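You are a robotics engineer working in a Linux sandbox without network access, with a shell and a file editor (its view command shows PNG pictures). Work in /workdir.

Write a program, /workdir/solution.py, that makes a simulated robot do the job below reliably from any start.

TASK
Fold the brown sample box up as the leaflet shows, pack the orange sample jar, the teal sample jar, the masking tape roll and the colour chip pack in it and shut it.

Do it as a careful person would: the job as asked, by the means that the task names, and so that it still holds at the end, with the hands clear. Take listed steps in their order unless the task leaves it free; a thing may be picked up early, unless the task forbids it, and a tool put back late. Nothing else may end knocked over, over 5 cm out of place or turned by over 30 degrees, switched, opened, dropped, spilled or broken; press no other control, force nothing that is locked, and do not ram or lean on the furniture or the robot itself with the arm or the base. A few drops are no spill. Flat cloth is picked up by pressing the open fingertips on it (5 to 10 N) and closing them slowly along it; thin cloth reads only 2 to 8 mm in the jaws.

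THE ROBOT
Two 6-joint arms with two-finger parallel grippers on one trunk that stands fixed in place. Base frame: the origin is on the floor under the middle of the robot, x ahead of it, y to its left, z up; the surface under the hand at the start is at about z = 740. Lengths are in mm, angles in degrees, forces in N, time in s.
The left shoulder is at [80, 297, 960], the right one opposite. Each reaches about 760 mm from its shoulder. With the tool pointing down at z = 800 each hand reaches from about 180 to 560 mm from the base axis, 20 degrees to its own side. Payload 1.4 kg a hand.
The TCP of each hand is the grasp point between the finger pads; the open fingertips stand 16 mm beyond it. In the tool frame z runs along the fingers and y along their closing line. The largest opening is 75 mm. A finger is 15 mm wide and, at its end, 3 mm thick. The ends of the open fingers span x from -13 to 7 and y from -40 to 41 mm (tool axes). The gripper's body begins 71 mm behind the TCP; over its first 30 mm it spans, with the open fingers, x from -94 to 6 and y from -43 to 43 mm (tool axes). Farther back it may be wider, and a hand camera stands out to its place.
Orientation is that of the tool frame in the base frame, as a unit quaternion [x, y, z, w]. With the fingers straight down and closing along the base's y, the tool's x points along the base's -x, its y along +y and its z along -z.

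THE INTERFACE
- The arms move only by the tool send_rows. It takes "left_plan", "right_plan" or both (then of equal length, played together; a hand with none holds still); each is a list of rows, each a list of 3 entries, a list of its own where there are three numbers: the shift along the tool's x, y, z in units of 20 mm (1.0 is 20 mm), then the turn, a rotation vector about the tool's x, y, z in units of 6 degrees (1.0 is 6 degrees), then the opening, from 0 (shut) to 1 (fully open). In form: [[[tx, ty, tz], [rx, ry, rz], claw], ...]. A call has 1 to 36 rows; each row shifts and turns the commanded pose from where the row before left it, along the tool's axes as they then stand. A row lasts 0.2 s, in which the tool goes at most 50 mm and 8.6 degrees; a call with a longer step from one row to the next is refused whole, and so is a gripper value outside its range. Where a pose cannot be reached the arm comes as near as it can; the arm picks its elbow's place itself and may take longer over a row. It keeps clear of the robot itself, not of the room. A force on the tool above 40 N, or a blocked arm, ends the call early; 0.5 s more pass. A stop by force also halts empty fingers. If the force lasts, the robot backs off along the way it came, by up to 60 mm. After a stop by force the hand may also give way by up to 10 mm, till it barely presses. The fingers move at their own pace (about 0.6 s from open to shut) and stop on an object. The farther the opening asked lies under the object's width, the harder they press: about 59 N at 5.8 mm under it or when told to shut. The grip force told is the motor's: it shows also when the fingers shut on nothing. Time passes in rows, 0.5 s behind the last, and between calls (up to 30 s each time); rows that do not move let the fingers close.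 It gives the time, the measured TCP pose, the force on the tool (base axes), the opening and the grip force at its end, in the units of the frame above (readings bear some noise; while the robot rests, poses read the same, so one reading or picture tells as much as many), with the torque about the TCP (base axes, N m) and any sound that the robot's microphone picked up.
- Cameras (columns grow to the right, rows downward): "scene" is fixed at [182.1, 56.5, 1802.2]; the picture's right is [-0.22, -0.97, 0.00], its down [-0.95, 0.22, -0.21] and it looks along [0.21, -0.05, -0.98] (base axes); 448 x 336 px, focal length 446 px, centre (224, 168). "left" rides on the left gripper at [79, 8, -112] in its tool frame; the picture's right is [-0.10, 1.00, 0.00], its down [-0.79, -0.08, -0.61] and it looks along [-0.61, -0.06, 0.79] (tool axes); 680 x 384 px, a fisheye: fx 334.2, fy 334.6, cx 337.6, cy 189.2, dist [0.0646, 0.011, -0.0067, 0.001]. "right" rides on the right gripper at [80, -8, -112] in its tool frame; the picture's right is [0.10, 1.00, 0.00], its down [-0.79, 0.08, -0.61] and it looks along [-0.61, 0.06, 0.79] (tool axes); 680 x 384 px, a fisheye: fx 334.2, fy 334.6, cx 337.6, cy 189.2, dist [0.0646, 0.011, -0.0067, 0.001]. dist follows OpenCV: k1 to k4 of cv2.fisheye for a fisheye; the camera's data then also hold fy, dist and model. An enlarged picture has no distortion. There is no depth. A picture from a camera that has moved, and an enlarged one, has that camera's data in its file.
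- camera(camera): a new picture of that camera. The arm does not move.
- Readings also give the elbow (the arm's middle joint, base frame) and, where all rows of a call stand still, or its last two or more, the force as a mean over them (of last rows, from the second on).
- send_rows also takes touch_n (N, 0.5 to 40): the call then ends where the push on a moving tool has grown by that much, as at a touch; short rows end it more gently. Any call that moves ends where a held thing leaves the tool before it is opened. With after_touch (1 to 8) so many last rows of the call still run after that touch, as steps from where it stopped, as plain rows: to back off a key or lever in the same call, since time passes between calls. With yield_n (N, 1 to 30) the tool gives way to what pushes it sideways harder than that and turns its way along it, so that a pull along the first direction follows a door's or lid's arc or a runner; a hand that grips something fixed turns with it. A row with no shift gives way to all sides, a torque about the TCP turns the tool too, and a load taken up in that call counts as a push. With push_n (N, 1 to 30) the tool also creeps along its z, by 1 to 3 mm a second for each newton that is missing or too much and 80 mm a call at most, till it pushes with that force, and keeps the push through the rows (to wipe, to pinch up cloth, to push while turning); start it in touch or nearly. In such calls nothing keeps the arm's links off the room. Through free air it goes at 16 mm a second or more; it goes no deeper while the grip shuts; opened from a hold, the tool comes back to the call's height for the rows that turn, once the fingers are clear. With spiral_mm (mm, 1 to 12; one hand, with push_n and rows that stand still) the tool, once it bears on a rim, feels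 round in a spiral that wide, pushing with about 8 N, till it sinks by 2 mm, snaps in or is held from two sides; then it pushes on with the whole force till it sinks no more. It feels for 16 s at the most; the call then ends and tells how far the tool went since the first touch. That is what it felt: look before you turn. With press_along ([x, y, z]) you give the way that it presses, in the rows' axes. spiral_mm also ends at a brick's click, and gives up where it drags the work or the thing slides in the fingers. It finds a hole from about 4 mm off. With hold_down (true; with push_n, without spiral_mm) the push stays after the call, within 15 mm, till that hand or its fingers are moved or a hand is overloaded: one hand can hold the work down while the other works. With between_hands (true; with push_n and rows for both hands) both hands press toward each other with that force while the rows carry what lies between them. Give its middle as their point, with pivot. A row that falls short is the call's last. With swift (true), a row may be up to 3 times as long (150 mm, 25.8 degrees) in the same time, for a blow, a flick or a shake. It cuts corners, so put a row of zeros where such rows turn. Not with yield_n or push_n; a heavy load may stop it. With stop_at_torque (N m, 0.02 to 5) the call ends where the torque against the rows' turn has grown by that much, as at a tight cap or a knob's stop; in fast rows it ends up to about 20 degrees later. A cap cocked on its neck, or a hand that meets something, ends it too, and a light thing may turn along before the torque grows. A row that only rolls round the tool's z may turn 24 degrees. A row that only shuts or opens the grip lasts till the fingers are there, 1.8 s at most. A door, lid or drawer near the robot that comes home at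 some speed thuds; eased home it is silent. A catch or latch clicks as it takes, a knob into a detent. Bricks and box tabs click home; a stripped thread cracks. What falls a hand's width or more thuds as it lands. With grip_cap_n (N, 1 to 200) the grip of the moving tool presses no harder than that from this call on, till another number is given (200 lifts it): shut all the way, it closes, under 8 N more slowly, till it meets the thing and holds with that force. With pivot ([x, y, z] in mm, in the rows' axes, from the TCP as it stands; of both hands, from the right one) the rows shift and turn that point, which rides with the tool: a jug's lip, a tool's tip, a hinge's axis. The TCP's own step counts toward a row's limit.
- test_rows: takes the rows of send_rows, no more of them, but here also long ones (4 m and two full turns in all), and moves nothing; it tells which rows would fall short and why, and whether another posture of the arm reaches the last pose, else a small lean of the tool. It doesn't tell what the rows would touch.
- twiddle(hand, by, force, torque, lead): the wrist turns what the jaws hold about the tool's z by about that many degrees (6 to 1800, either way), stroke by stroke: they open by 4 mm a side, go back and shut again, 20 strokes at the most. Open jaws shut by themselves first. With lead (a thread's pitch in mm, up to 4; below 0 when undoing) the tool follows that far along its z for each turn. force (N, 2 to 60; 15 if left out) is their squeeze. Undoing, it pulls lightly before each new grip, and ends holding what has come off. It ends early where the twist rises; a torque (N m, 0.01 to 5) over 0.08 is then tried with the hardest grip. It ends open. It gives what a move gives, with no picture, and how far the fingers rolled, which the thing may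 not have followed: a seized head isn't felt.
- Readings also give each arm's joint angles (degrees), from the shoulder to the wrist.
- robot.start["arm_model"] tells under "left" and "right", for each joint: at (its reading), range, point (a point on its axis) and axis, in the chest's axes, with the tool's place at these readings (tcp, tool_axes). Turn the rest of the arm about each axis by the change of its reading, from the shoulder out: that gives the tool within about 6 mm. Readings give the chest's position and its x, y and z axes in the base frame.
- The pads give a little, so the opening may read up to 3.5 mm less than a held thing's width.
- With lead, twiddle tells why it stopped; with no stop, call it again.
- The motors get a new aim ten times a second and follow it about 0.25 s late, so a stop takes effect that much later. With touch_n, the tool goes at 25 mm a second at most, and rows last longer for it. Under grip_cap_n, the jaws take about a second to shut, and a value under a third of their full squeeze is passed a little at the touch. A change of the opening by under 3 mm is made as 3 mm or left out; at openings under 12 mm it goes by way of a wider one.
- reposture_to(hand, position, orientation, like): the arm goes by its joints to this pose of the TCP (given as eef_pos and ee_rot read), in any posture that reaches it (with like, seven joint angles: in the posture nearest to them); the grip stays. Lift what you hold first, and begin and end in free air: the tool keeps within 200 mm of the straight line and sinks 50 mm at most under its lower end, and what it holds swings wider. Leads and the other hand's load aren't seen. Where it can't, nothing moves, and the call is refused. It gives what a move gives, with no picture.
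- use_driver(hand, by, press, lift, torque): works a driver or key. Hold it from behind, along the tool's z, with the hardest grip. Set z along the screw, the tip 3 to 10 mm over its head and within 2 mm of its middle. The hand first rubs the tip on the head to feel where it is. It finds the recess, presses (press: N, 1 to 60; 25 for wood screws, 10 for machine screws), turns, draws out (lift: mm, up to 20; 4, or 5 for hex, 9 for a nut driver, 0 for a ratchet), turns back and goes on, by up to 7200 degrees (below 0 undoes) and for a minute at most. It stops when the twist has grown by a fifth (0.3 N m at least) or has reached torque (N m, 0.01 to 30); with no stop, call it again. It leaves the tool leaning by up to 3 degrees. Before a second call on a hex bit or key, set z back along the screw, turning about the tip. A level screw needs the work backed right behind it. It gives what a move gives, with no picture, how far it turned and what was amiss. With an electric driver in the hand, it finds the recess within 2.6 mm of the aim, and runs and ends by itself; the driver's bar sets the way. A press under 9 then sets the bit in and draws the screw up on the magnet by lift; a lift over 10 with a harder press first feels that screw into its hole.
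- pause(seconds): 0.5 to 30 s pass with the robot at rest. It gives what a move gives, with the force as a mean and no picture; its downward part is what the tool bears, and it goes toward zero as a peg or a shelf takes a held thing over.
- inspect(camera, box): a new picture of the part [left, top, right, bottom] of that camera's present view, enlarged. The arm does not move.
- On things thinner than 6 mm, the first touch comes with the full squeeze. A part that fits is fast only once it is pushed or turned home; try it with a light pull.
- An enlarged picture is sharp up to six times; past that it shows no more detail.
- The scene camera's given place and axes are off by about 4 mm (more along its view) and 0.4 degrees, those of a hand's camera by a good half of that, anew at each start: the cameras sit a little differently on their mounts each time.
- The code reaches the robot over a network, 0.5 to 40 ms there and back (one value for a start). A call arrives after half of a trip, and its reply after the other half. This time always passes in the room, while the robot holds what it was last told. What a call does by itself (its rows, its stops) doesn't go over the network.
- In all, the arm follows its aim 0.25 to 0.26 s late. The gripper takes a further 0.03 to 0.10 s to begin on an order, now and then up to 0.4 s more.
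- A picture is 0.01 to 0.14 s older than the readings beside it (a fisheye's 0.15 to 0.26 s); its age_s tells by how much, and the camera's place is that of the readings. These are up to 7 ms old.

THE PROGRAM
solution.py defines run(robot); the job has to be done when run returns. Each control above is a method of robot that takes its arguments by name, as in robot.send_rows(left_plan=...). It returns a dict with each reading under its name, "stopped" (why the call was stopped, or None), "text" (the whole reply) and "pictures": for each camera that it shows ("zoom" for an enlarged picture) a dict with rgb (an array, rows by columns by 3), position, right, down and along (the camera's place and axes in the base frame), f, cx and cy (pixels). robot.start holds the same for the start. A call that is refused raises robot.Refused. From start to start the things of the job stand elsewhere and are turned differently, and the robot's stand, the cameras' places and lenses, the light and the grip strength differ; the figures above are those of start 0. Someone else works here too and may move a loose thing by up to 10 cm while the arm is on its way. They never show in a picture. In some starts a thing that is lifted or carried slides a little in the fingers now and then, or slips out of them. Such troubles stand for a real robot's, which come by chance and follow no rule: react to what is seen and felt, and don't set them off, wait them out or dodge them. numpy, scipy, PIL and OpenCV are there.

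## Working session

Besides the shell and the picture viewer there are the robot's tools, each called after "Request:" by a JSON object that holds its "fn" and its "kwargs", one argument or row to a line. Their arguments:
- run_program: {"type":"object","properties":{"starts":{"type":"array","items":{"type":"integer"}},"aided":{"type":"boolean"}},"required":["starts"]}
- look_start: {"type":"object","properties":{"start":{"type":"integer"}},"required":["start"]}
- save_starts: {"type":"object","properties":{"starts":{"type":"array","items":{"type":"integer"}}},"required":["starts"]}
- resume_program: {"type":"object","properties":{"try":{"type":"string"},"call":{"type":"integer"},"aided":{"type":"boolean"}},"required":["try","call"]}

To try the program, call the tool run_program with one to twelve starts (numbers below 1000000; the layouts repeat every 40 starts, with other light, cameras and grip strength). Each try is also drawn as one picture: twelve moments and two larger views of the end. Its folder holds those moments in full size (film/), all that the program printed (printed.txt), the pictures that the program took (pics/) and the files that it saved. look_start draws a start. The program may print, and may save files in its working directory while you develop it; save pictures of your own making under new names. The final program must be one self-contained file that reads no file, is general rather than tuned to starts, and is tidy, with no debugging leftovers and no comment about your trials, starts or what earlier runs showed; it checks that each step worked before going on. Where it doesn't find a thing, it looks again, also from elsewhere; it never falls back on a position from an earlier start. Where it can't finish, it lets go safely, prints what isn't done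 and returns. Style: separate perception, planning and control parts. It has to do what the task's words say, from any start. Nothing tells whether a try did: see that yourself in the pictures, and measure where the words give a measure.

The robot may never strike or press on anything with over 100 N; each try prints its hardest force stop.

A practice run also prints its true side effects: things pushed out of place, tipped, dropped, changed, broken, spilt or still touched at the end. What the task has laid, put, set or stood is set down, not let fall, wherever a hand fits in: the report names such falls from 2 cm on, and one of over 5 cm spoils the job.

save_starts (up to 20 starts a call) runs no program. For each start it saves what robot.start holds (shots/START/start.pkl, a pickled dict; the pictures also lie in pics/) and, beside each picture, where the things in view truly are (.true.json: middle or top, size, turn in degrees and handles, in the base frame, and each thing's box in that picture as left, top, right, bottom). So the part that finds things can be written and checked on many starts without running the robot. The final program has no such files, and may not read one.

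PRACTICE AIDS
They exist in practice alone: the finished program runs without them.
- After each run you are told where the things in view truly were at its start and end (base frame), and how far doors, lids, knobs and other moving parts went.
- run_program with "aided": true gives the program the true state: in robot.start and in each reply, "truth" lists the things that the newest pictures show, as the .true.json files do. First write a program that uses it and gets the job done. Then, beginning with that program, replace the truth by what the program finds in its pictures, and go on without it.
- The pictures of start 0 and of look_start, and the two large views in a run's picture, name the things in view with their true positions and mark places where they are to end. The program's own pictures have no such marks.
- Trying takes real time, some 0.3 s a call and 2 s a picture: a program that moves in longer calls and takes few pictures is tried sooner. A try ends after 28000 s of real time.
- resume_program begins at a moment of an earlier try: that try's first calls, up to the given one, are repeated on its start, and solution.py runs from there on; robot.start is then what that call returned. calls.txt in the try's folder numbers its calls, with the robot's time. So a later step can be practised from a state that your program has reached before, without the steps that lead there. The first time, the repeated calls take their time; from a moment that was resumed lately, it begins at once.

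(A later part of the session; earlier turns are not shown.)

```bash
cd /workdir && cat fin/e_planning.py
```

```text
# ---------------------------------------------------------------- planning: the hand's way through the room

PARK = {'left': pose([270, 450, 1000], rot(Y, -15) @ DOWN), 'right': pose([250, -520, 1020], rot(Y, -15) @ DOWN)}


def outward(hand, point):
    """Level direction from an arm's shoulder to a point."""
    return unit([point[0] - 60, point[1] - 300 * SIDE[hand], 0])


def leant(hand, T, lean):
    """The pose with its fingers pointing farther away from the shoulder, their tips kept."""
    tip = apply(T, [0, 0, TIP])
    return about(tip, np.cross(outward(hand, tip), Z), lean) @ T


def eased(hand, T):
    """The pose, leant as far as reaching it takes."""
    return next((leant(hand, T, lean) for lean in range(0, 50, 2) if solve_arm(hand, leant(hand, T, lean))[1] > 2), T)


def route(arm, box, T, jaws):
    """A move through free air to a pose, high enough to pass the box."""
    hand, A = arm.hand, arm.goal.T
    for clear in (90, 140, 190, 240, 290):
        up, over = (eased(hand, pose([*P[:2, 3], max(P[2, 3], TABLE + TIP + clear)], P[:3, :3])) for P in (A, T))
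        first, last = joints(hand, up), joints(hand, over)
        across = []
        for s in np.linspace(0, 1, int(abs(last - first).max() / 8) + 3)[1:]:
            across.append(chain(hand, (1 - s) * first + s * last))
            across[-1][2, 3] = max(across[-1][2, 3], (1 - s) * up[2, 3] + s * over[2, 3])
        if box.clearance(np.array([hand_points(P, OPEN) for P in across])) > 12:
            break
    steps = [Step(up, dwell=int(up[2, 3] > A[2, 3] + 5))] + [Step(P, jaws) for P in across]
    steps[-1].dwell = 1
    return Move(*steps, Step(eased(hand, T), dwell=1), stride=35, turn=8)


class Plan:
    """Moves of one hand that begin in free air, and some kept for later; `touches` are the panels that it is meant to meet."""

    def __init__(self, hand, box, moves, touches=(), cost=0.0, things=(), later=()):
        self.hand, self.moves, self.later, self.cost = hand, moves, later, cost
        self.steps = [step for move in (*moves, *later) for step in move.steps]
        self.poses = np.array([step.T for step in self.steps])
        self.box, self.touches, self.things = box, touches, things

    def shortfall(self):
        """How much nearer than is safe the hand comes to other panels and things."""
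        points, width = [], OPEN
        for move in self.moves:
            for step in move.steps:
                width = width if step.jaws is None else step.jaws
                points.append(hand_points(step.T, width))
            width = width if move.jaws is None else move.jaws
        points = np.array(points)
        return max(0, 3 - self.box.clearance(points, self.touches), *(3 - thing.clearance(points) for thing in self.things))

    def shift(self, D):
        self.box = self.box.changed(D @ self.box.B)
        for step in self.steps:
            step.T = D @ step.T

    def room(self, offset, shifts=np.eye(4)):
        """Room that the arm has along the plan, also if the box stood shifted."""
        poses = shifts[..., None, :, :] @ self.poses
        aims = poses + np.array([pose(2.5 * step.wrench[:3]) - np.eye(4) for step in self.steps])
        return np.minimum(room(self.hand, poses, offset), (body_clearance(aims) - 8) / 2).min(-1)

    def rating(self, offset, shifts=np.eye(4)):
        free = self.room(offset, shifts)
        return np.where(free > 0, np.minimum(free, 12), 3 * free - 20) - self.cost - 2 * self.shortfall


def look_pose(arm, box, target, turn, heights):
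    """A pose in which a hand's camera sees a point between the fingers, or None if there is none with that turn."""
    hand, mount, (yaw, pitch, roll) = arm.hand, arm.calibration.mount, turn
    for height, lean in itertools.product(heights, (0, 12, 24, 36, -12)):
        R = rot(Z, bearing(*outward(hand, target)[:2])) @ rot(Y, -lean) @ rot(Z, yaw) @ DOWN @ rot(X, roll) @ rot(Y, pitch)
        ray, eye = R @ [-sin(27), 0, cos(27)], R @ (mount[:3, 3] - TIP * Z)
        T = tip_pose(target - eye + ray * (TABLE + height + eye[2] - target[2]) / min(ray[2], -0.3), R)
        if arm.room(T) > 6 and (T @ mount)[0, 3] > PLATFORM and box.clearance(hand_points(T, OPEN)) > 25:
            return T
    return None


def plan_looks(arm, box, other, loose=(), turns=None, heights=(100, 160, 220)):
    """Poses from which a hand's camera measures the box well, best first."""
    hand, view, prior = arm.hand, copy.copy(arm.view), foreknowledge(loose, ADRIFT if turns else LEVEL)
    poses = box.poses()
    middle = lambda name: apply(poses[name], [*np.mean(PANELS[name][3], 0), 0])
    targets = [middle(name) for name in ('base', 'back', loose[0] if loose else 'front')]
    weights = np.array([1, 1, 1, 3, 3, 3] + [0.5 * (name in loose) for name in HINGES])
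    found = []
    for target, turn in itertools.product(targets, turns or itertools.product((-90, -45, 0, 45, 90), (-20, 0, 22), (0,))):
        T = look_pose(arm, box, target, turn, heights)
        if T is None or gap(T, other.goal.T)[0] < 260:
            continue
        view.T = T @ arm.calibration.mount
        J = Marks(view, box, every=3).jacobian()
        doubt = np.sqrt(weights @ np.diag(np.linalg.inv(2 * J.T @ J + prior)))
        found.append((doubt + 0.001 * abs(joints(hand, T) - joints(hand, arm.goal.T)).max(), T))
    return [T for _, T in sorted(found, key=lambda entry: entry[0])]


def choose_place(box, table, tasks, arms, turnable):
    """Where on the table the box should lie so that each task has a plan within reach, and how much that gains."""
    turns = np.arange(-30, 31, 5) if turnable else box.place[2:]
    places = [box.place] + list(itertools.product(np.arange(300, 500, 10), np.arange(-340, -40, 10), turns))
    shifts = np.array([box_pose(*place) for place in places]) @ inv(box.B)
    moved = lambda points: points @ shifts[:, :3, :3].swapaxes(1, 2) + shifts[:, None, :3, 3]
    corners, base = box.corners(), moved(box.corners()[:4])
    low = corners[corners[:, 2] < TABLE + 45]
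    tips = np.array([apply(T, [0, 0, TIP]) for plans in tasks for T in plans[0].poses])
    rim = moved(np.r_[low, (low + np.roll(low, 1, 0)) / 2, tips[tips[:, 2] < TABLE + 25]])
    trespass = np.max([table.edge + 3 - base[..., 0].min(1), rim[..., 0].max(1) - table.edge - 380,
                       table.right + 10 - moved(corners)[..., 1].min(1), 28 - table.from_tray(rim).min(1)], 0)
    keep = np.r_[0, np.flatnonzero(trespass <= max(0, trespass[1:].min()))]
    rating = np.min([np.max([plan.rating(arms[plan.hand].calibration.offset, shifts[keep]) for plan in plans], 0)
                     for plans in tasks], 0) - 0.5 * np.maximum(trespass[keep], 0)
    away = abs(np.array(places)[keep] - box.place) @ [0.01, 0.01, 0.03]
    best = np.argmax(rating - away)
    return box_pose(*places[keep[best]]), rating[best] - rating[0]


def plan_drag(box, B):
    """Both fingertips press on the base and slide the box over the table; that cannot turn it."""
    shift, press = B[:3, 3] - box.B[:3, 3], 14
    slide = 0.62 * press * shift / (np.linalg.norm(shift) + 3)
    for spot, yaw, lean in itertools.product(((0, 0), (-25, -25), (-25, 25)), (0, 90, 180, -90), (0, 20)):
        point = box.at(*spot, CARD / 2)
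        R = box.B[:3, :3] @ rot(Z, yaw) @ DOWN
        R = max((R @ rot(Y, way * lean) for way in (1, -1)), key=lambda R: R[:, 2] @ outward('right', point))
        first, last = tip_pose(point, R), tip_pose(point + shift, R)
        pushed = lambda T, force, dwell=0: Step(T, None, force - press * Z, apply(T, TIP * Z), dwell=dwell)
        yield Plan('right', box, [
            Move(Step(pose(65 * Z) @ first, 60)),
            Move(pose(4 * Z) @ first, settle=2),
            Move(pushed(first, 0), lead=0),
            Move(pushed(first, slide), pushed(last, slide, 2), stride=12),
            Move(pushed(last, 0), last, pose(65 * Z) @ last)], ['base'], cost=lean / 5)


def grasp_pose(box, name, point, camera, lean=0):
    """Hand that comes down the face of a standing panel to take it between the pads."""
    P = box.poses()[name]
    normal = P[:3, 2]
    return tip_pose(apply(P, [*point, 0]), axes(-Z + normal * normal[2], camera * np.cross(Z, normal)) @ rot(Y, lean))


def plan_carry(box, B):
    """Takes a standing side between the pads and slides and turns the box by it."""
    for (side, su), v, camera, lean in itertools.product((('near', -1), ('far', 1)), (0, -30), (1, -1), (0, 15, -15)):
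        if box.angles[side] > 60:
            T = grasp_pose(box, side, (su * 124, v), camera, lean)
            way = [blend(box.B, B, s) @ inv(box.B) @ T for s in (0.25, 0.5, 0.75, 1)]
            yield Plan('right', box, [
                Move(Step(T @ pose(-45 * Z), 36)), Move(T, settle=2, jaws=0),
                Move(*way, stride=12, turn=3, settle=2, jaws=36), Move(way[-1] @ pose(-45 * Z))],
                branch(side), abs(lean) / 5 + abs(v) / 30)


# ---------------------------------------------------------------- planning: folds

class Section:
    """Finger poses in a cut across a level crease: a runs inward from it, roll leans the hand inward."""

    def __init__(self, box, name, along, camera, pitch=0):
        self.c, self.k = box.crease(name, along)
        self.n = np.cross(self.k, Z)
        _, point, axis, outline = PANELS[name]
        self.length = ((np.array(outline) - point) @ np.cross(Z, axis)[:2]).max()
        self.R = rot(self.n, pitch) @ axes(-Z, camera * self.k)
        self.inner = np.sign(self.R[:, 1] @ self.n)

    def spot(self, a, z=0.0):
        return self.c + a * self.n + (CARD / 2 + z) * Z

    def hand(self, tip, roll, width):
        """The pose with the inner fingertip at a point; for the outer one, give a negative width."""
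        return tip_pose(tip, rot(self.k, roll) @ self.R, self.inner * width / 2)

    def stand(self, a, roll, width, z=0.0):
        return self.hand(self.spot(a, z), roll, width)

    def on_panel(self, angle, radius, off=0.0):
        return self.c + rot(self.k, angle) @ (off * Z - radius * self.n)

    def edge(self, angle):
        return self.length * cos(angle), self.length * sin(angle)


def sections(box, name):
    """The cuts at which the right hand may take a panel, each with its cost."""
    along = -238 if 'wing' in name else 0 if name in ('near', 'far') else -15
    for camera, pitch in itertools.product((1, -1), (0, 10, -10)):
        yield Section(box, name, along, camera, pitch), abs(pitch) / 2


def pinch(cut, angle, roll, press, moment):
    """One fingertip sits in the crease, the other takes the panel's edge, and the hand rolls inward."""
    lean, flat = -2.8, angle < 8
    reach, height = cut.edge(angle)
    wide, width = min(OPEN, reach + 15), cut.edge(angle - lean)[0] - 4.5
    at = cut.spot(-10 if angle < 4 else 3)
    jaws = lambda r: width - 3.2 * flat * (int(r > 5) + int(r > 22))
    return width, [
        Move(Step(cut.stand(9, lean, wide, height + 22), wide)),
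        Move(cut.stand(9, lean, wide, 3), stride=12, settle=1.5),
        Move(Step(cut.stand(9, lean, wide), None, -18 * Z, at, dwell=1), lead=0),
        Move(Step(cut.stand(-1, lean, width + 2), None, -18 * Z + 2 * cut.n, at), lead=0, jaws=width),
        Move(*(Step(cut.stand(-2.5, r, width + 2), jaws(r), -press * Z + 3 * cut.n, cut.spot(-2.5), cut.k * moment * min(1, r / 23))
               for r in np.linspace(0, roll, 7)[1:]), turn=4, lead=0.7)]


def plan_crease(box, name):
    """Gives a flat panel its first bend."""
    for (cut, cost), roll in itertools.product(sections(box, name), (41, 35)):
        width, moves = pinch(cut, box.angles[name], roll, 18, 350)
        moves[-1].wait = 4
        moves.append(Move(Step(cut.stand(-2.5, 0.7 * roll, width + 16), width + 16, -5 * Z, cut.spot(-2.5), dwell=2),
                          cut.stand(5.5, 0.5 * roll, width + 24, 12), Step(cut.stand(7, 0, OPEN, 50), OPEN), turn=4))
        yield Plan('right', box, moves, branch(name) + lineage(name)[1:2], cost + (41 - roll))


def plan_stand(box, name, held):
    """Closes a pinch on a bent panel into a clamp, and holds it over toward an angle."""
    angle, moment = box.angles[name], 300
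    for (cut, cost), last in itertools.product(sections(box, name), {held - 90, min(held - 90, 42), min(held - 90, 28)}):
        roll = min(25, last)
        width, moves = pinch(cut, angle, roll, 16, moment)
        depth = cut.edge(angle + 2.5)[1]
        steps = [Step(cut.stand(-2.5, roll, width + 2), width, -4 * Z, cut.spot(-2.5), cut.k * moment)]
        for w in (35, 22, 12, 3):
            turned = roll + bearing(w, depth) + np.degrees(np.arcsin(CARD / np.hypot(w, depth)))
            radius = cut.length - np.sqrt(w * w + depth * depth - CARD ** 2)
            steps.append(Step(cut.hand(cut.on_panel(turned, radius, CARD / 2), roll, w), 0, -3 * Z, cut.c, cut.k * moment))
        steps[-1].dwell = 3
        clamp = lambda r, out=0: cut.hand(cut.on_panel(90 + r, radius + out), r, 0)
        rest = max(rest_angle(90 + last) - 90, -8)
        moves += [Move(*steps, stride=30),
                  Move(*(Step(clamp(r), 0, -4 * Z, cut.c, cut.k * moment) for r in np.linspace(roll, last, 4)[1:]), wait=10),
                  Move(*(Step(clamp(r), 0, -2 * Z, cut.c) for r in np.linspace(last, rest, 5)[1:]), jaws=50),
                  Move(clamp(rest, 45))]
        yield Plan('right', box, moves, branch(name) + lineage(name)[1:2], cost + 4 * (last < held - 90) + (held - 90 - last) / 10)


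def plan_overfold(box, name, held):
    """One fingertip pins the parent while the other pushes the standing panel over toward it."""
    press = 24
    for (cut, cost), roll in itertools.product(sections(box, name), (41, 36, 30)):
        a = min(58, cut.length + 8, 70 - cut.edge(box.angles[name])[0])
        pin, radius = cut.spot(a), a * sin(roll) / sin(135 - roll)

        def touch(angle):
            d = cut.on_panel(angle, radius, 1) - pin
            return bearing(-d @ cut.n, d[2]), np.linalg.norm(d)

        last = touch(135)[1] - 3
        moves = [
            Move(Step(cut.stand(a, 3, OPEN, cut.length + 8), OPEN)),
            Move(cut.stand(a, 3, OPEN, 3), stride=15, settle=1.5),
            Move(Step(cut.stand(a, 3, OPEN), None, -press * Z, pin), lead=0),
            Move(*(Step(cut.stand(a, r, OPEN), None, -press * Z + 7 * r / roll * cut.n, pin, cut.k * 4 * r)
                   for r in np.linspace(3, roll, 4)[1:]), turn=4, lead=0.7),
            Move(*(Step(cut.stand(a, roll, w - 2), w, -press * Z + 9 * cut.n, pin, cut.k * 150)
                   for w in np.linspace(OPEN, last, int((OPEN - last) / 3.5) + 1)[1:]))]
        for r, w in (touch(angle) for angle in np.linspace(135, held, 3)[1:]):
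            moves.append(Move(Step(cut.stand(a, r, w), w - 3, -(press + 4) * Z + 9 * cut.n, cut.spot(radius + 5), dwell=2), turn=2))
        moves[-1].wait = 10
        moves.append(Move(*(Step(cut.stand(a, r, w), w, -press * Z, pin) for r, w in ((roll, last + 4), (30, 52), (25, 62), (20, OPEN))),
                          Step(cut.stand(a, 5, OPEN), OPEN, -10 * Z, pin), cut.stand(a, 3, OPEN, 5), cut.stand(a, 3, OPEN, 70)))
        yield Plan('right', box, moves, branch(name) + lineage(name)[1:2], cost + (41 - roll) / 2)


def plan_ear(box, name, held):
    """Clamps an ear from above and twists it round its crease, then sets its side upright again."""
    side, start, press = PANELS[name][0], box.angles[name], 7
    su, sv = np.sign(np.mean(PANELS[name][3], 0))
    c, k = box.crease(name)
    middle = box.at(su * 85, sv * 30)
    for camera, lean, ahead in itertools.product((1, -1), (0, 12, -12), (0, 10, 20)):
        T = grasp_pose(box, name, (su * 124, sv * 120), camera, lean)
        if T[:3, 0] @ (T[:3, 3] - c) > 0:
            T = grasp_pose(box, name, (su * 124, sv * 130), camera, lean)
        turned = lambda angle, tilt=min(box.angles[side], 87): box.carried(name, T, **{name: angle, side: tilt})
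        first, rest = start + ahead, rest_angle(held)
        yield Plan('right', box, [
            Move(Step(turned(first, box.angles[side]) @ pose([0, 0, -40]), 36 + ahead)),
            Move(turned(first, box.angles[side]), settle=1, jaws=0),
            Move(*(Step(turned(a), 0, -press * Z, middle, k * 90 * (a > first)) for a in np.linspace(first, held, 18)),
                 turn=8, wait=10),
            Move(*(Step(turned(a), 0, -press * Z * (a > rest + 5), middle) for a in np.linspace(held, rest, 6)[1:]), turn=8),
            Move(Step(turned(rest, 95), 0, -5 * Z, dwell=2), jaws=36),
            Move(turned(rest, 92) @ pose([0, 0, -45]))], [name, side], abs(lean) / 4 + ahead / 8)


def plan_pin(box):
    """The shut right hand presses the base to the table."""
    spot = box.at(-20, -58, CARD / 2)
    for lean in (0, 12):
        R = box.B[:3, :3] @ rot(X, 10) @ rot(Y, -lean) @ DOWN
        yield Plan('right', box, [
            Move(Step(tip_pose(spot + 65 * Z, R), 0)),
            Move(tip_pose(spot + 3 * Z, R), settle=1.5),
            Move(Step(tip_pose(spot, R), 0, -25 * Z, spot), lead=0)], ['base'], lean / 4)


def plan_raise_front(box):
    """The left hand's lower finger slips under the tongue and swings it up about the front crease."""
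    for pitch in (10, 0, 20):
        cut = Section(box, 'front', 0, -1, pitch)

        def under(a, z, inward=0, up=0):
            return Step(cut.hand(cut.spot(a, z), -45, -45), 45, inward * cut.n + up * Z, cut.spot(a, z))

        def arc(angle, force=4.5):
            radius = np.interp(angle, (5, 40), (96, 88))
            return under(-radius * cos(angle), radius * sin(angle), force * sin(angle) + cos(angle), force * cos(angle))

        yield Plan('left', box, [
            Move(under(-122, 40)),
            Move(under(-122, 3), settle=1.5),
            Move(under(-97, 3, 1), stride=10),
            Move(*map(arc, (8, 16, 25, 35, 45, 55, 65, 75, 85, 95, 103)), stride=12, wait=8),
            Move(arc(85, 0), arc(70, 0), arc(55, 0), under(-95, 85), under(-115, 95), stride=15)],
            branch('front'), abs(pitch - 10) / 5)


def front_cuts(box):
    for along, pitch in ((0, 25), (0, 20), (-15, 30), (-25, 35)):
        yield Section(box, 'front', along, -1, pitch), abs(pitch - 25) / 3


def astride(cut, a, z, roll, width, inward=0, up=0, thick=0):
    """A step of the left hand over the front wall, given by its inner fingertip."""
    return Step(cut.hand(cut.spot(a, z), roll, max(width, thick)), width, inward * cut.n + up * Z, cut.spot(a, z))


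def plan_roll_over(box):
    """The outer finger stands the front wall up while the inner one rolls the top and the inner wall over the ears."""
    path = [(14, 64, -36, 34, 9, -12), (19, 56, -20, 27, 5, -18), (24, 48, -8, 27, 2, -17), (26, 40, -3, 27, 2, -15),
            (25, 30, 0, 27, 0, -12), (18, 22, 0, 20, 0, -8), (10, 20, 0, 12, 0, -6)]
    for cut, cost in front_cuts(box):
        moves = [Move(astride(cut, -85, 120, -45, 40)), Move(astride(cut, -70, 55, -45, 40), settle=1.5),
                 Move(astride(cut, -43, 55, -45, 40, 1), astride(cut, -8, 64, -45, 40, 4), astride(cut, 4, 68, -45, 40, 9, -5),
                      stride=8, turn=4)]
        moves += [Move(astride(cut, *point), stride=8, turn=4) for point in path]
        moves += [Move(astride(cut, 9, 20, 0, 12), jaws=26), Move(astride(cut, 17, 26, 0, 26), astride(cut, 17, 75, 0, 26))]
        yield Plan('left', box, moves, branch('front') + ['base', 'near front ear', 'far front ear'], cost)


def plan_lock(box):
    """Squeezes the doubled wall and pushes it down until its tabs click into the base."""
    for cut, cost in front_cuts(box):
        moves = [Move(astride(cut, 24, 75, 0, 40)), Move(astride(cut, 24, 26, 0, 40), settle=1),
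                 Move(astride(cut, 17, 26, 0, 26), jaws=0, grip=16)]
        moves += [Move(astride(cut, 8.5, 22, 0, 0, 0, -force, 9), lead=0) for force in (10, 20, 30)]
        moves += [Move(astride(cut, 8.5, 18, 0, 0, thick=9), lead=0, jaws=26), Move(astride(cut, 17, 26, 0, 26), astride(cut, 17, 75, 0, 26))]
        yield Plan('left', box, moves, branch('front') + ['base', 'near front ear', 'far front ear'], cost)


# ---------------------------------------------------------------- planning: the lid

AJAR = 22


def plan_hold(box):
    """The left hand clamps the front wall and keeps the box on the table."""
    for cut, cost in front_cuts(box):
        T = cut.hand(cut.spot(3.4, 25), 0, 0)
        yield Plan('left', box, [Move(Step(T @ pose(-45 * Z), 40)), Move(T, settle=1.5, jaws=0),
                                 Move(Step(T, 0, -8 * Z), lead=0)], branch('front') + list(EARS[:2]), cost)


def plan_lift_lid(box):
    """Takes the tuck flap between the pads and swings the lid and the back wall up by it."""
    for camera, lean, top in itertools.product((1, -1), (0, 10, -10, 20, -20), (84, 76, 68)):
        T = grasp_pose(box, 'flap', (-10, -326), camera, lean)
        swung = lambda angle: box.carried('flap', T, back=angle)
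        rest = rest_angle(top) - 5
        yield Plan('right', box, [
            Move(Step(T @ pose(-40 * Z), 36)), Move(T, settle=1.5, jaws=0),
            Move(*map(swung, np.linspace(box.angles['back'], top, 12)[1:]), wait=10),
            Move(*map(swung, np.linspace(top, rest, 5)[1:]), jaws=36), Move(swung(rest) @ pose(-40 * Z))],
            branch('back'), abs(lean) / 10 + (84 - top) / 3)


def plan_push_lid(box):
    """The shut right hand pushes the lid from behind, till the back wall stands and the lid's own crease has given."""
    def behind(total, radius=135, force=0, off=0):
        P = box.changed(back=min(total, 90), lid=max(total - 90, 0)).poses()['lid']
        tip, tilt = apply(P, [0, -139.3 - radius, -3.5 - off]), np.interp(total, (70, 90, 110, 130), (55, 50, 40, 30))
        return Step(tip_pose(tip, box.B[:3, :3] @ rot(X, tilt) @ rot(Y, -pitch) @ DOWN), 0, force * P[:3, 2], tip)

    start = box.angles['back'] + box.angles['lid']
    for pitch in (20, 10, 30):
        yield Plan('right', box, [
            Move(behind(start - 3, 215, off=12)),
            Move(behind(start - 3, 175, off=4), behind(start), stride=15),
            Move(*(behind(total, force=2) for total in np.linspace(start, 122, 8)[1:]), stride=15, wait=10),
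            Move(*map(behind, (110, 90, 70, 52)), behind(48, 215, off=12), stride=15)], branch('back'), abs(pitch - 20) / 5)


def plan_backstop(box):
    """The left hand's lower fingertip stands on the table and its upper one keeps the box from sliding."""
    for pitch in (20, 10, 30):
        cut = Section(box, 'front', 0, -1, pitch)
        foot = cut.spot(-50, -CARD)
        T = cut.hand(foot, -45, -60)
        yield Plan('left', box, [
            Move(Step(pose(40 * Z - 25 * cut.n) @ T, 60)), Move(pose(3 * Z) @ T, stride=12, settle=1.5),
            Move(Step(T, 60, -14 * Z, foot), lead=0)], branch('front'), abs(pitch - 20) / 5)


def corner(box, pitch, opening, push=1.0, back=0):
    """The open right hand astride the lid's crease: its upper tip on the lid, its lower one behind the back wall."""
    P, v = box.changed(back=90, lid=90 - opening).poses()['lid'], box.B[:3, 1]
    upper = apply(P, [0, -139.3 - 62, -CARD / 2])
    across = upper - box.at(0, -88.5, 40)
    R = (box.B[:3, :3] @ rot(X, min(bearing(across @ v, across[2]), 58))
         @ rot(Y, -pitch - np.interp(opening, (20, 70), (0, 10))) @ DOWN)
    return Step(tip_pose(upper - back * v, R, np.sign(R[:, 1] @ v) * (OPEN / 2 + 1)), OPEN, 6.1 * push * P[:3, 2], upper)


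def plan_lower_lid(box):
    """Folds the lid down till the tuck flap hangs over the front wall; later it goes on in two stages and lets go."""
    behind = -86.6 - apply(inv(box.B) @ box.poses()['lid'], [[0, -139.3, 0], [0, -235, 0]])[:, 1].min()
    away = pose(30 * Z - 15 * box.B[:3, 1])
    for pitch in (10, 20, 0):
        at = functools.partial(corner, box, pitch)
        low = at(90, 0, behind + 8)
        yield Plan('right', box, [
            Move(Step(low.T @ pose(-80 * Z), OPEN)), Move(low, stride=15),
            Move(*map(at, (90, 75, 60, 45, 32)), at(AJAR, 0.6), stride=10, settle=2)],
            branch('back') + ['near', 'far', *EARS], abs(pitch - 10) / 5, later=[
                Move(at(16), at(10, 1.3), stride=5), Move(at(5, 1.3), at(0, 1.5), stride=5, wait=10),
                Move(at(0, 0), away @ at(0).T, away @ away @ away @ at(0).T, stride=6)])


def wedge(box, v, force=0, z=60):
    """The shut left hand with its inner face upright before the tuck flap."""
    tip = box.at(0, v + 3, z)
    return Step(Section(box, 'front', 0, -1, 20).hand(tip, -20, 0), 0, -force * box.B[:3, 1], tip)


def plan_wedge(box):
    yield Plan('left', box, [Move(wedge(box, 125, z=64)), Move(wedge(box, 74, 3))], list(PANELS))


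# ---------------------------------------------------------------- planning: packing

PITCHES = (0, 20, 26, 32, -10)
GENTLE = 12


def grip_cost(hand, pitch):
    return max(pitch / 15, -pitch / 7) + 2 * (hand == 'right')


def grip_pose(thing, pitch):
    """The hand round a thing, closing across its width."""
    R = rot(Y, -pitch) @ DOWN
    return thing.T @ pose(13 * Z - R @ [-3, 0, TIP - 8], R)


def plan_pick(box, hand, thing, pitch, others):
    for turn in range(0, 360, 20 if thing.round else 180):
        T = grip_pose(thing.placed(thing.T @ pose(R=rot(Z, turn))), pitch)
        yield Plan(hand, box, [Move(Step(pose(60 * Z) @ T, thing.width + 22)), Move(T, stride=15, settle=1.5, jaws=0, grip=GENTLE),
                               Move(Step(pose(60 * Z) @ T, thing.width), stride=15)], ['base'], grip_cost(hand, pitch), others)


def set_down(thing, T):
    release = thing.width + 12
    return [Move(pose(75 * Z) @ T), Move(pose(3 * Z) @ T, stride=15, settle=1.5),
            Move(Step(T, None, -1.5 * Z), lead=0, jaws=release, grip=GENTLE), Move(Step(T, release), pose(75 * Z) @ T, stride=15)]


def plan_place(box, hand, thing, pitch, others):
    for turn in range(0, 360, 20):
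        T = grip_pose(thing.placed(box.B @ pose([*thing.spot, CARD / 2], rot(Z, turn))), pitch)
        yield Plan(hand, box, set_down(thing, T), ['base'], grip_cost(hand, pitch), others)


# ---------------------------------------------------------------- planning: what the arms will have to reach

def forecast_walls(box):
    up = box.changed(near=89, far=89)
    if box.angles['far'] < 60:
        return [plan_crease(box, 'near'), plan_crease(box, 'far'), plan_stand(box.changed(far=18), 'far', 148)]
    return [plan_crease(box, 'near'), plan_overfold(up.changed(near=78), 'near', 148), plan_crease(up, 'inner'),
            plan_raise_front(up), *(plan_ear(up, ear, 146) for ear in EARS)]


def forecast_ears(box):
    return [plan_raise_front(box), *(plan_ear(box, ear, 146) for ear in EARS if box.angles[ear] < 80)]


def forecast_front(box):
    return [plan_pin(box), plan_roll_over(box)]


def forecast_wings(box):
    up = box.changed(**{'near wing': 88, 'far wing': 88})
    return [plan_crease(box, 'near wing'), plan_crease(box, 'far wing'),
            plan_stand(box.changed(**{'far wing': 18}), 'far wing', 149),
            plan_overfold(up.changed(**{'near wing': 78}), 'near wing', 149),
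            plan_crease(up, 'flap'), plan_stand(up.changed(flap=18), 'flap', 100)]


def forecast_lid(box):
    return [plan_hold(box), plan_lift_lid(box), plan_push_lid(box.changed(back=35))]


def forecast_closing(box):
    return [plan_backstop(box), plan_lower_lid(box), plan_wedge(box)]
```

```bash
cd /workdir && cat fin/f_job.py
```

```text
# ---------------------------------------------------------------- the job

ROUGH_TURNS = ((0, 0, 0), (55, 0, 20), (-55, 0, -20), (0, -25, 0), (0, 20, 0))
FINE_TURNS = ((0, 0, 35), (0, 0, -35), (90, 0, -30), (-90, 0, 30), (90, 15, 20), (-90, 15, -20), (20, -20, 0))


class Job:
    def __init__(self, robot):
        self.rig = Rig(robot)
        self.arms = self.rig.arms
        self.scene = View(robot.start['pictures']['scene'])
        self.box = self.table = None
        self.things = things_to_pack()

    # ------------------------------------------------------------ moving and looking

    def other(self, hand):
        return self.arms['left' if hand == 'right' else 'right']

    def go(self, hand, T, jaws=OPEN):
        """Takes a hand through free air to a pose; false if it was stopped on the way."""
        arm = self.arms[hand]
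        self.rig.anchor(hand)
        try:
            self.rig.perform(hand, route(arm, self.box, T, None if arm.load else jaws))
        except Stopped:
            self.withdraw(hand)
            return False
        self.rig.anchor(hand)
        return True

    def park(self, hand):
        if gap(self.arms[hand].goal.T, PARK[hand])[0] > 30:
            self.go(hand, PARK[hand])

    def withdraw(self, hand):
        """Stops pressing, lets go of the box and backs away."""
        arm = self.arms[hand]
        for _ in range(3):
            T = arm.at
            with contextlib.suppress(Stopped):
                return self.rig.perform(hand, Move(T, lead=0, jaws=None if arm.load else min(arm.width + 20, OPEN)),
                                        Move(eased(hand, pose(30 * Z) @ T @ pose(-40 * Z)), stride=15))
        raise Failure(f'the {hand} hand is caught')

    def rating(self, plan):
        return plan.rating(self.arms[plan.hand].calibration.offset)

    def best(self, plans):
        return max(plans, key=self.rating)

    def act(self, planner, *arguments):
        """Carries out the best of a planner's plans, after a last look from where it begins, and gives it if that worked."""
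        for _ in range(3):
            plan = self.best(planner(self.box, *arguments))
            hand, arm = plan.hand, self.arms[plan.hand]
            if plan.room(arm.calibration.offset) < -2:
                raise Failure(f'the {hand} arm cannot reach the box where it lies')
            if self.go(hand, plan.steps[0].T, plan.steps[0].jaws):
                fit = Sight(self.rig.look(hand)).refine(self.box, spread=MEASURED, radii=(12, 8, 5, 3, 2))
                if len(fit.found) < 20:
                    return self.carry_out(plan)
                if fit.share() > 0.4:
                    plan.shift(fit.box.B @ inv(self.box.B))
                    return self.carry_out(plan)
            self.observe(hand)
        return None

    def carry_out(self, plan):
        try:
            self.rig.perform(plan.hand, *plan.moves)
        except Stopped:
            self.withdraw(plan.hand)
            return None
        return plan

    def observe(self, hand, *loose, **ranges):
        """Measures the box's place and its loose creases, from elsewhere if the first picture does not tell."""
        arm, used, placed = self.arms[hand], [], 0
        loose = list(dict.fromkeys([*ranges, *loose]))
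        for attempt in range(5):
            if attempt == 2 and not placed and not self.other(hand).goal.wrench.any():
                self.overlook()
            looks = plan_looks(arm, self.box, self.other(hand), loose)
            looks = [T for T in looks if all(gap(T, U)[1] > 35 for U in used)] or looks
            if not looks:
                break
            used.append(looks[0])
            self.go(hand, looks[0])
            sight = Sight(self.rig.look(hand))
            fit = sight.locate(self.box, loose, ranges, False)
            if fit.share() < 0.6:
                fit = max(fit, sight.locate(self.box, loose, ranges, True), key=lambda fit: fit.found.sum())
            if fit.firm:
                angles = {name: fit.box.angles[name] for name in loose if fit.spread(name) < 3 and fit.share(name) > 0.5}
                self.box, placed = self.box.changed(box_pose(*fit.box.place), **angles), placed + 1
                if placed == 3 or all(name in angles for name in ranges):
                    return
        if not placed:
            raise Failure('the box could not be made out')

    def overlook(self):
        """Finds the box anew with the scene camera."""
        for hand in SIDE:
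            self.park(hand)
        self.scene = self.rig.look('scene')
        sight = Sight(self.scene)
        self.box = sight.seek_place(sight.seek_place(self.box, 200, 50, 4), 15, 5, 1.5)

    def calibrate(self, hand, turns, doubt):
        """Looks at the flat blank with the wrist turned in several ways."""
        arm, views = self.arms[hand], []
        calibration = arm.calibration
        calibration.begin(self.box, doubt)
        for turn in turns:
            known = len(calibration.samples)
            for T in plan_looks(arm, self.box, self.other(hand), turns=[turn], heights=(100, 130) if known > 1 else (160,))[:1]:
                self.go(hand, T)
                views.append(self.rig.look(hand))
                sight = Sight(views[-1])
                fit = sight.locate_flat(self.box, known < 2)
                if fit.share() < 0.6:
                    fit = sight.locate_flat(self.box, known >= 2)
                if fit.share() > 0.6:
                    if known > 2 and gap(fit.box.B, self.box.B)[0] > 20:
                        calibration.begin(fit.box, 20)
                    self.box = calibration.add(views[-1], fit)
                    arm.goal = Step(arm.at)
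        for view in views:
            view.T = chain(hand, view.q + calibration.offset) @ calibration.mount
        return views

    def make_room(self, forecast):
        """Moves the box to where the arms can do all that a forecast lists."""
        turnable = max(self.box.angles['near'], self.box.angles['far']) > 60
        for _ in range(3):
            B, gain = choose_place(self.box, self.table, [list(plans) for plans in forecast(self.box)], self.arms, turnable)
            if gain < 3:
                return
            self.park('left')
            if self.act(plan_carry if turnable else plan_drag, B):
                self.box = self.box.changed(B)
            self.observe('right', 'near', 'far')

    # ------------------------------------------------------------ the steps

    def survey(self):
        self.box = find_blank(self.scene)[0]
        self.park('left')
        views = self.calibrate('right', ROUGH_TURNS, 12)
        if len(self.arms['right'].calibration.samples) < 3:
            for hand in SIDE:
                self.park(hand)
            self.box = find_blank(self.rig.look('scene'))[0]
            views += self.calibrate('right', ROUGH_TURNS, 12)
        self.park('right')
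        self.table = Table(views + [self.scene, self.rig.look('scene')])
        self.make_room(forecast_walls)
        self.calibrate('right', FINE_TURNS, 5)
        self.park('right')
        self.calibrate('left', ROUGH_TURNS + FINE_TURNS[:4], 2)
        self.park('left')
        if min(len(arm.calibration.samples) for arm in self.arms.values()) < 4:
            raise Failure('the blank could not be made out')
        self.observe('right')

    def stand(self, name, least, held):
        """Folds a panel that lies on the table until it rests at an angle."""
        for _ in range(9):
            angle = self.box.angles[name]
            if angle >= least:
                return
            if angle < 12:
                self.act(plan_crease, name)
                expected = 18
            elif angle < 45 or held < 135:
                self.act(plan_stand, name, held)
                expected = rest_angle(held) - 5
            else:
                self.act(plan_overfold, name, held)
                expected, held, least = rest_angle(held), held + 6, least - 1.5
            self.box = self.box.changed(**{name: expected})
            self.observe('right', *branch(name), **{name: (-4, 112)})
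        if self.box.angles[name] < least - 4:
            raise Failure(f'the {name} panel would not stay up')

    def fold_sides(self):
        self.stand('far', 86, 148)
        self.make_room(forecast_walls)
        self.stand('near', 86, 148)

    def fold_ears(self):
        for _ in range(4):
            if self.box.angles['inner'] < 12:
                self.act(plan_crease, 'inner')
                self.box = self.box.changed(inner=19)
                self.observe('right', inner=(-4, 48))
        self.make_room(forecast_ears)
        for ear in EARS:
            for held in (146, 146, 149, 152, None):
                self.observe('right', *branch(PANELS[ear][0]), **{ear: (-44, 120)})
                if self.box.angles[ear] >= (80 if held else 75):
                    break
                if not held:
                    raise Failure(f'the {ear} would not stay in')
                self.act(plan_ear, ear, held)
                self.box = self.box.changed(**{ear: rest_angle(held)})

    def raise_front(self):
        self.act(plan_pin)
        self.observe('left')
        for _ in range(3):
            self.act(plan_raise_front)
            self.box = self.box.changed(front=49)
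            self.observe('left', 'inner', *EARS[:2], front=(-4, 100))
            if self.box.angles['front'] > 35:
                return
        raise Failure('the front wall would not stay up')

    def lock_front(self):
        if self.rating(self.best(plan_roll_over(self.box))) < 5:
            self.withdraw('right')
            self.park('left')
            self.make_room(forecast_front)
            self.act(plan_pin)
            self.observe('left')
        clicks = self.rig.clicks
        self.act(plan_roll_over)
        self.box = self.box.changed(front=90, top=72, inner=104)
        self.observe('left', 'front', 'top', 'inner')
        for _ in range(3):
            if self.rig.clicks < clicks + 2:
                self.act(plan_lock)
        if self.rig.clicks < clicks + 2:
            raise Failure('the front wall did not lock')
        self.box = self.box.changed(front=90, top=80, inner=100, near=90, far=90, **dict.fromkeys(EARS[:2], 90))
        self.withdraw('right')
        self.park('left')
        self.observe('right')

    def fold_wings(self):
        self.make_room(forecast_wings)
        for wing in ('far wing', 'near wing'):
            self.stand(wing, 85, 149)

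    def fold_flap(self):
        self.stand('flap', 48, 100)

    def raise_lid(self):
        self.make_room(forecast_lid)
        for _ in range(3):
            self.park('right')
            if self.act(plan_hold) and self.arms['left'].width > 4:
                self.observe('right', 'lid', 'flap', 'back')
                for _ in range(2):
                    if self.box.angles['back'] < 28:
                        self.act(plan_lift_lid)
                        self.box = self.box.changed(back=38)
                        self.observe('right', 'lid', 'flap', back=(0, 70))
                if self.box.angles['back'] > 20 and self.act(plan_push_lid):
                    self.box = self.box.changed(back=50, lid=5)
            self.withdraw('left')
            self.park('left')
            self.observe('right', 'flap', back=(0, 80), lid=(-5, 30))
            if self.box.angles['back'] + self.box.angles['lid'] > 45:
                return
        raise Failure('the back wall would not stay up')

    def notice(self, hand, things, middle, reach):
        """Takes a picture from where a hand is, notes where it shows things, and gives those."""
        view, seen = self.rig.look(hand), []
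        for thing in things:
            merit, T = seek_thing(view, thing, self.box, middle, reach)
            if merit > 0.66:
                thing.T = T
                seen.append(thing)
        return seen

    def find(self, thing):
        """Looks for a thing where it was last, on the tray, in the box, and where the scene camera suggests."""
        tray = np.r_[self.table.tray.mean(0), TABLE]
        places = [tray, self.box.at(0, 0)] if thing.T is None else [thing.T[:3, 3], tray, self.box.at(0, 0)]
        for yaw in (0, 70, -70):
            for place in places:
                poses = ((hand, look_pose(arm, self.box, place, (yaw, 0, 0), (150, 100, 200))) for hand, arm in self.arms.items())
                for hand, T in itertools.islice(((hand, T) for hand, T in poses if T is not None), 1):
                    self.park(self.other(hand).hand)
                    self.go(hand, T)
                    if thing in self.notice(hand, [each for each in self.things if each is thing or each.T is None], place, 160):
                        return
            self.overlook()
            places = [seek_thing(self.scene, thing, self.box, (tray + self.box.at(0, 0)) / 2, 330)[1][:3, 3], *places[:3]]
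        raise Failure(f'the {thing.name} was not found')

    def grips(self, thing):
        """The best plan to pick a thing up for each hand and pitch."""
        others = [other for other in self.things if other is not thing]
        return {(hand, pitch): self.best(plan_pick(self.box, hand, thing, pitch, others)) for hand in SIDE for pitch in PITCHES}

    def forecast_packing(self, box, things):
        for thing in things:
            ratings = {grip: self.rating(plan) for grip, plan in self.grips(thing).items()}
            yield [plan for (hand, pitch), rating in ratings.items() if rating >= min(3, max(ratings.values()))
                   for plan in plan_place(box, hand, thing, pitch, ())]

    def transfer(self, thing):
        """Picks a thing up, unless it is no longer where it was seen, and sets it down in the box."""
        others, grips, seen = [other for other in self.things if other is not thing], self.grips(thing), thing.T
        placing = lambda hand, pitch: self.best(plan_place(self.box, hand, thing, pitch, others))
        hand, pitch = max(grips, key=lambda grip: min(self.rating(grips[grip]), self.rating(placing(*grip))))
        arm, plan = self.arms[hand], grips[hand, pitch]
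        self.park(self.other(hand).hand)
        if not (self.go(hand, plan.steps[0].T, plan.steps[0].jaws) and self.notice(hand, [thing], seen[:3, 3], 50)):
            return
        if max(gap(seen, thing.T)) > 20:
            return
        plan.shift(thing.T @ inv(seen))
        if not self.carry_out(plan) or arm.width < EMPTY:
            return
        arm.load = thing
        try:
            for _ in range(3):
                if arm.load:
                    self.act(plan_place, hand, thing, pitch, others)
        except Dropped:
            pass
        finally:
            if arm.load:
                self.go(hand, plan.steps[0].T)
                self.rig.perform(hand, *set_down(thing, plan.steps[1].T)[1:])
        thing.T = pose([*apply(arm.at, TIP * Z)[:2], TABLE + CARD])
        return self.notice(hand, [thing], thing.T[:3, 3], 60)

    def pack(self):
        for thing in self.things:
            if thing.T is None:
                self.find(thing)
        for index, thing in enumerate(self.things):
            for _ in range(6):
                if thing.lies_in(self.box):
                    break
                self.make_room(lambda box: self.forecast_packing(box, self.things[index:]))
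                if not self.transfer(thing):
                    self.find(thing)
            if not thing.lies_in(self.box):
                raise Failure(f'the {thing.name} could not be put in the box')
        self.park('left')

    def tuck_flap(self, right):
        """With the lid held ajar, the left hand bends the tuck flap in till its edge is inside the front wall."""
        arm, v = self.arms['left'], 76
        self.box = right.box.changed(back=90, lid=90 - AJAR)
        stop = arm.goal.T
        self.rig.perform('left', Move(stop, lead=0), Move(pose(35 * self.box.B[:3, 1] + 10 * Z) @ stop, wedge(self.box, 140, z=66)),
                         Move(wedge(self.box, 122), stride=10))
        self.watch_flap((35, 95))
        frame = self.box
        self.rig.perform('left', Move(wedge(frame, 105), stride=8, settle=1.5), Move(wedge(frame, 88, 1.5), stride=4))
        for _ in range(5):
            self.rig.perform('left', Move(wedge(frame, v, 3), stride=3))
            excess = self.watch_flap((70, 120)) - 72
            if excess < 2:
                return True
            v -= min(excess, 6)
        return False

    def watch_flap(self, angles):
        """Gives how far forward the flap's edge is, as the left hand's camera shows it."""
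        fit = Sight(self.rig.look('left')).locate(self.box, ['back', 'lid', 'flap'], {'lid': (55, 90), 'flap': angles}, False)
        if fit.share() < 0.4:
            raise Stopped('the tuck flap could not be made out')
        self.box = fit.box
        return fit.box.flap_tip()[1]

    def shut(self):
        for _ in range(4):
            self.make_room(forecast_closing)
            self.park('right')
            right = self.act(plan_backstop) and self.act(plan_lower_lid)
            if right:
                with contextlib.suppress(Stopped):
                    if self.tuck_flap(right):
                        self.rig.perform('right', right.later[0])
                        self.watch_flap((70, 120))
                        T, v = self.arms['left'].goal.T, self.box.B[:3, 1]
                        self.rig.perform('left', Move(pose(8 * v + 8 * Z) @ T, pose(25 * v + 50 * Z) @ T, stride=6))
                        self.rig.perform('right', right.later[1])
                    self.rig.perform('right', right.later[2])
            self.let_go()
            self.box = self.box.changed(back=89, lid=92, flap=87)
            self.observe('right', 'back', 'lid', 'flap')
            if self.box.is_shut():
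                return
        raise Failure('the lid would not stay shut')

    def steps(self):
        return [(self.survey, 'finding the blank'), (self.fold_sides, 'folding the sides up'),
                (self.fold_ears, 'folding the ears in'), (self.raise_front, 'raising the front wall'),
                (self.lock_front, 'locking the front wall'), (self.fold_wings, 'folding the wings'),
                (self.fold_flap, 'folding the tuck flap'), (self.raise_lid, 'raising the back wall'),
                (self.pack, 'packing the things'), (self.shut, 'shutting the lid')]

    def let_go(self):
        for hand, arm in self.arms.items():
            try:
                if arm.at[2, 3] < TABLE + 100 or arm.goal.wrench.any():
                    self.withdraw(hand)
                self.park(hand)
            except Stopped:
                pass


def run(robot):
    job = Job(robot)
    steps = job.steps()
    for index, (step, _) in enumerate(steps):
        try:
            step()
        except Failure as failure:
            print(f'Stopped because {failure}. Not done: ' + ', '.join(name for _, name in steps[index:]) + '.')
            break
    job.let_go()
```

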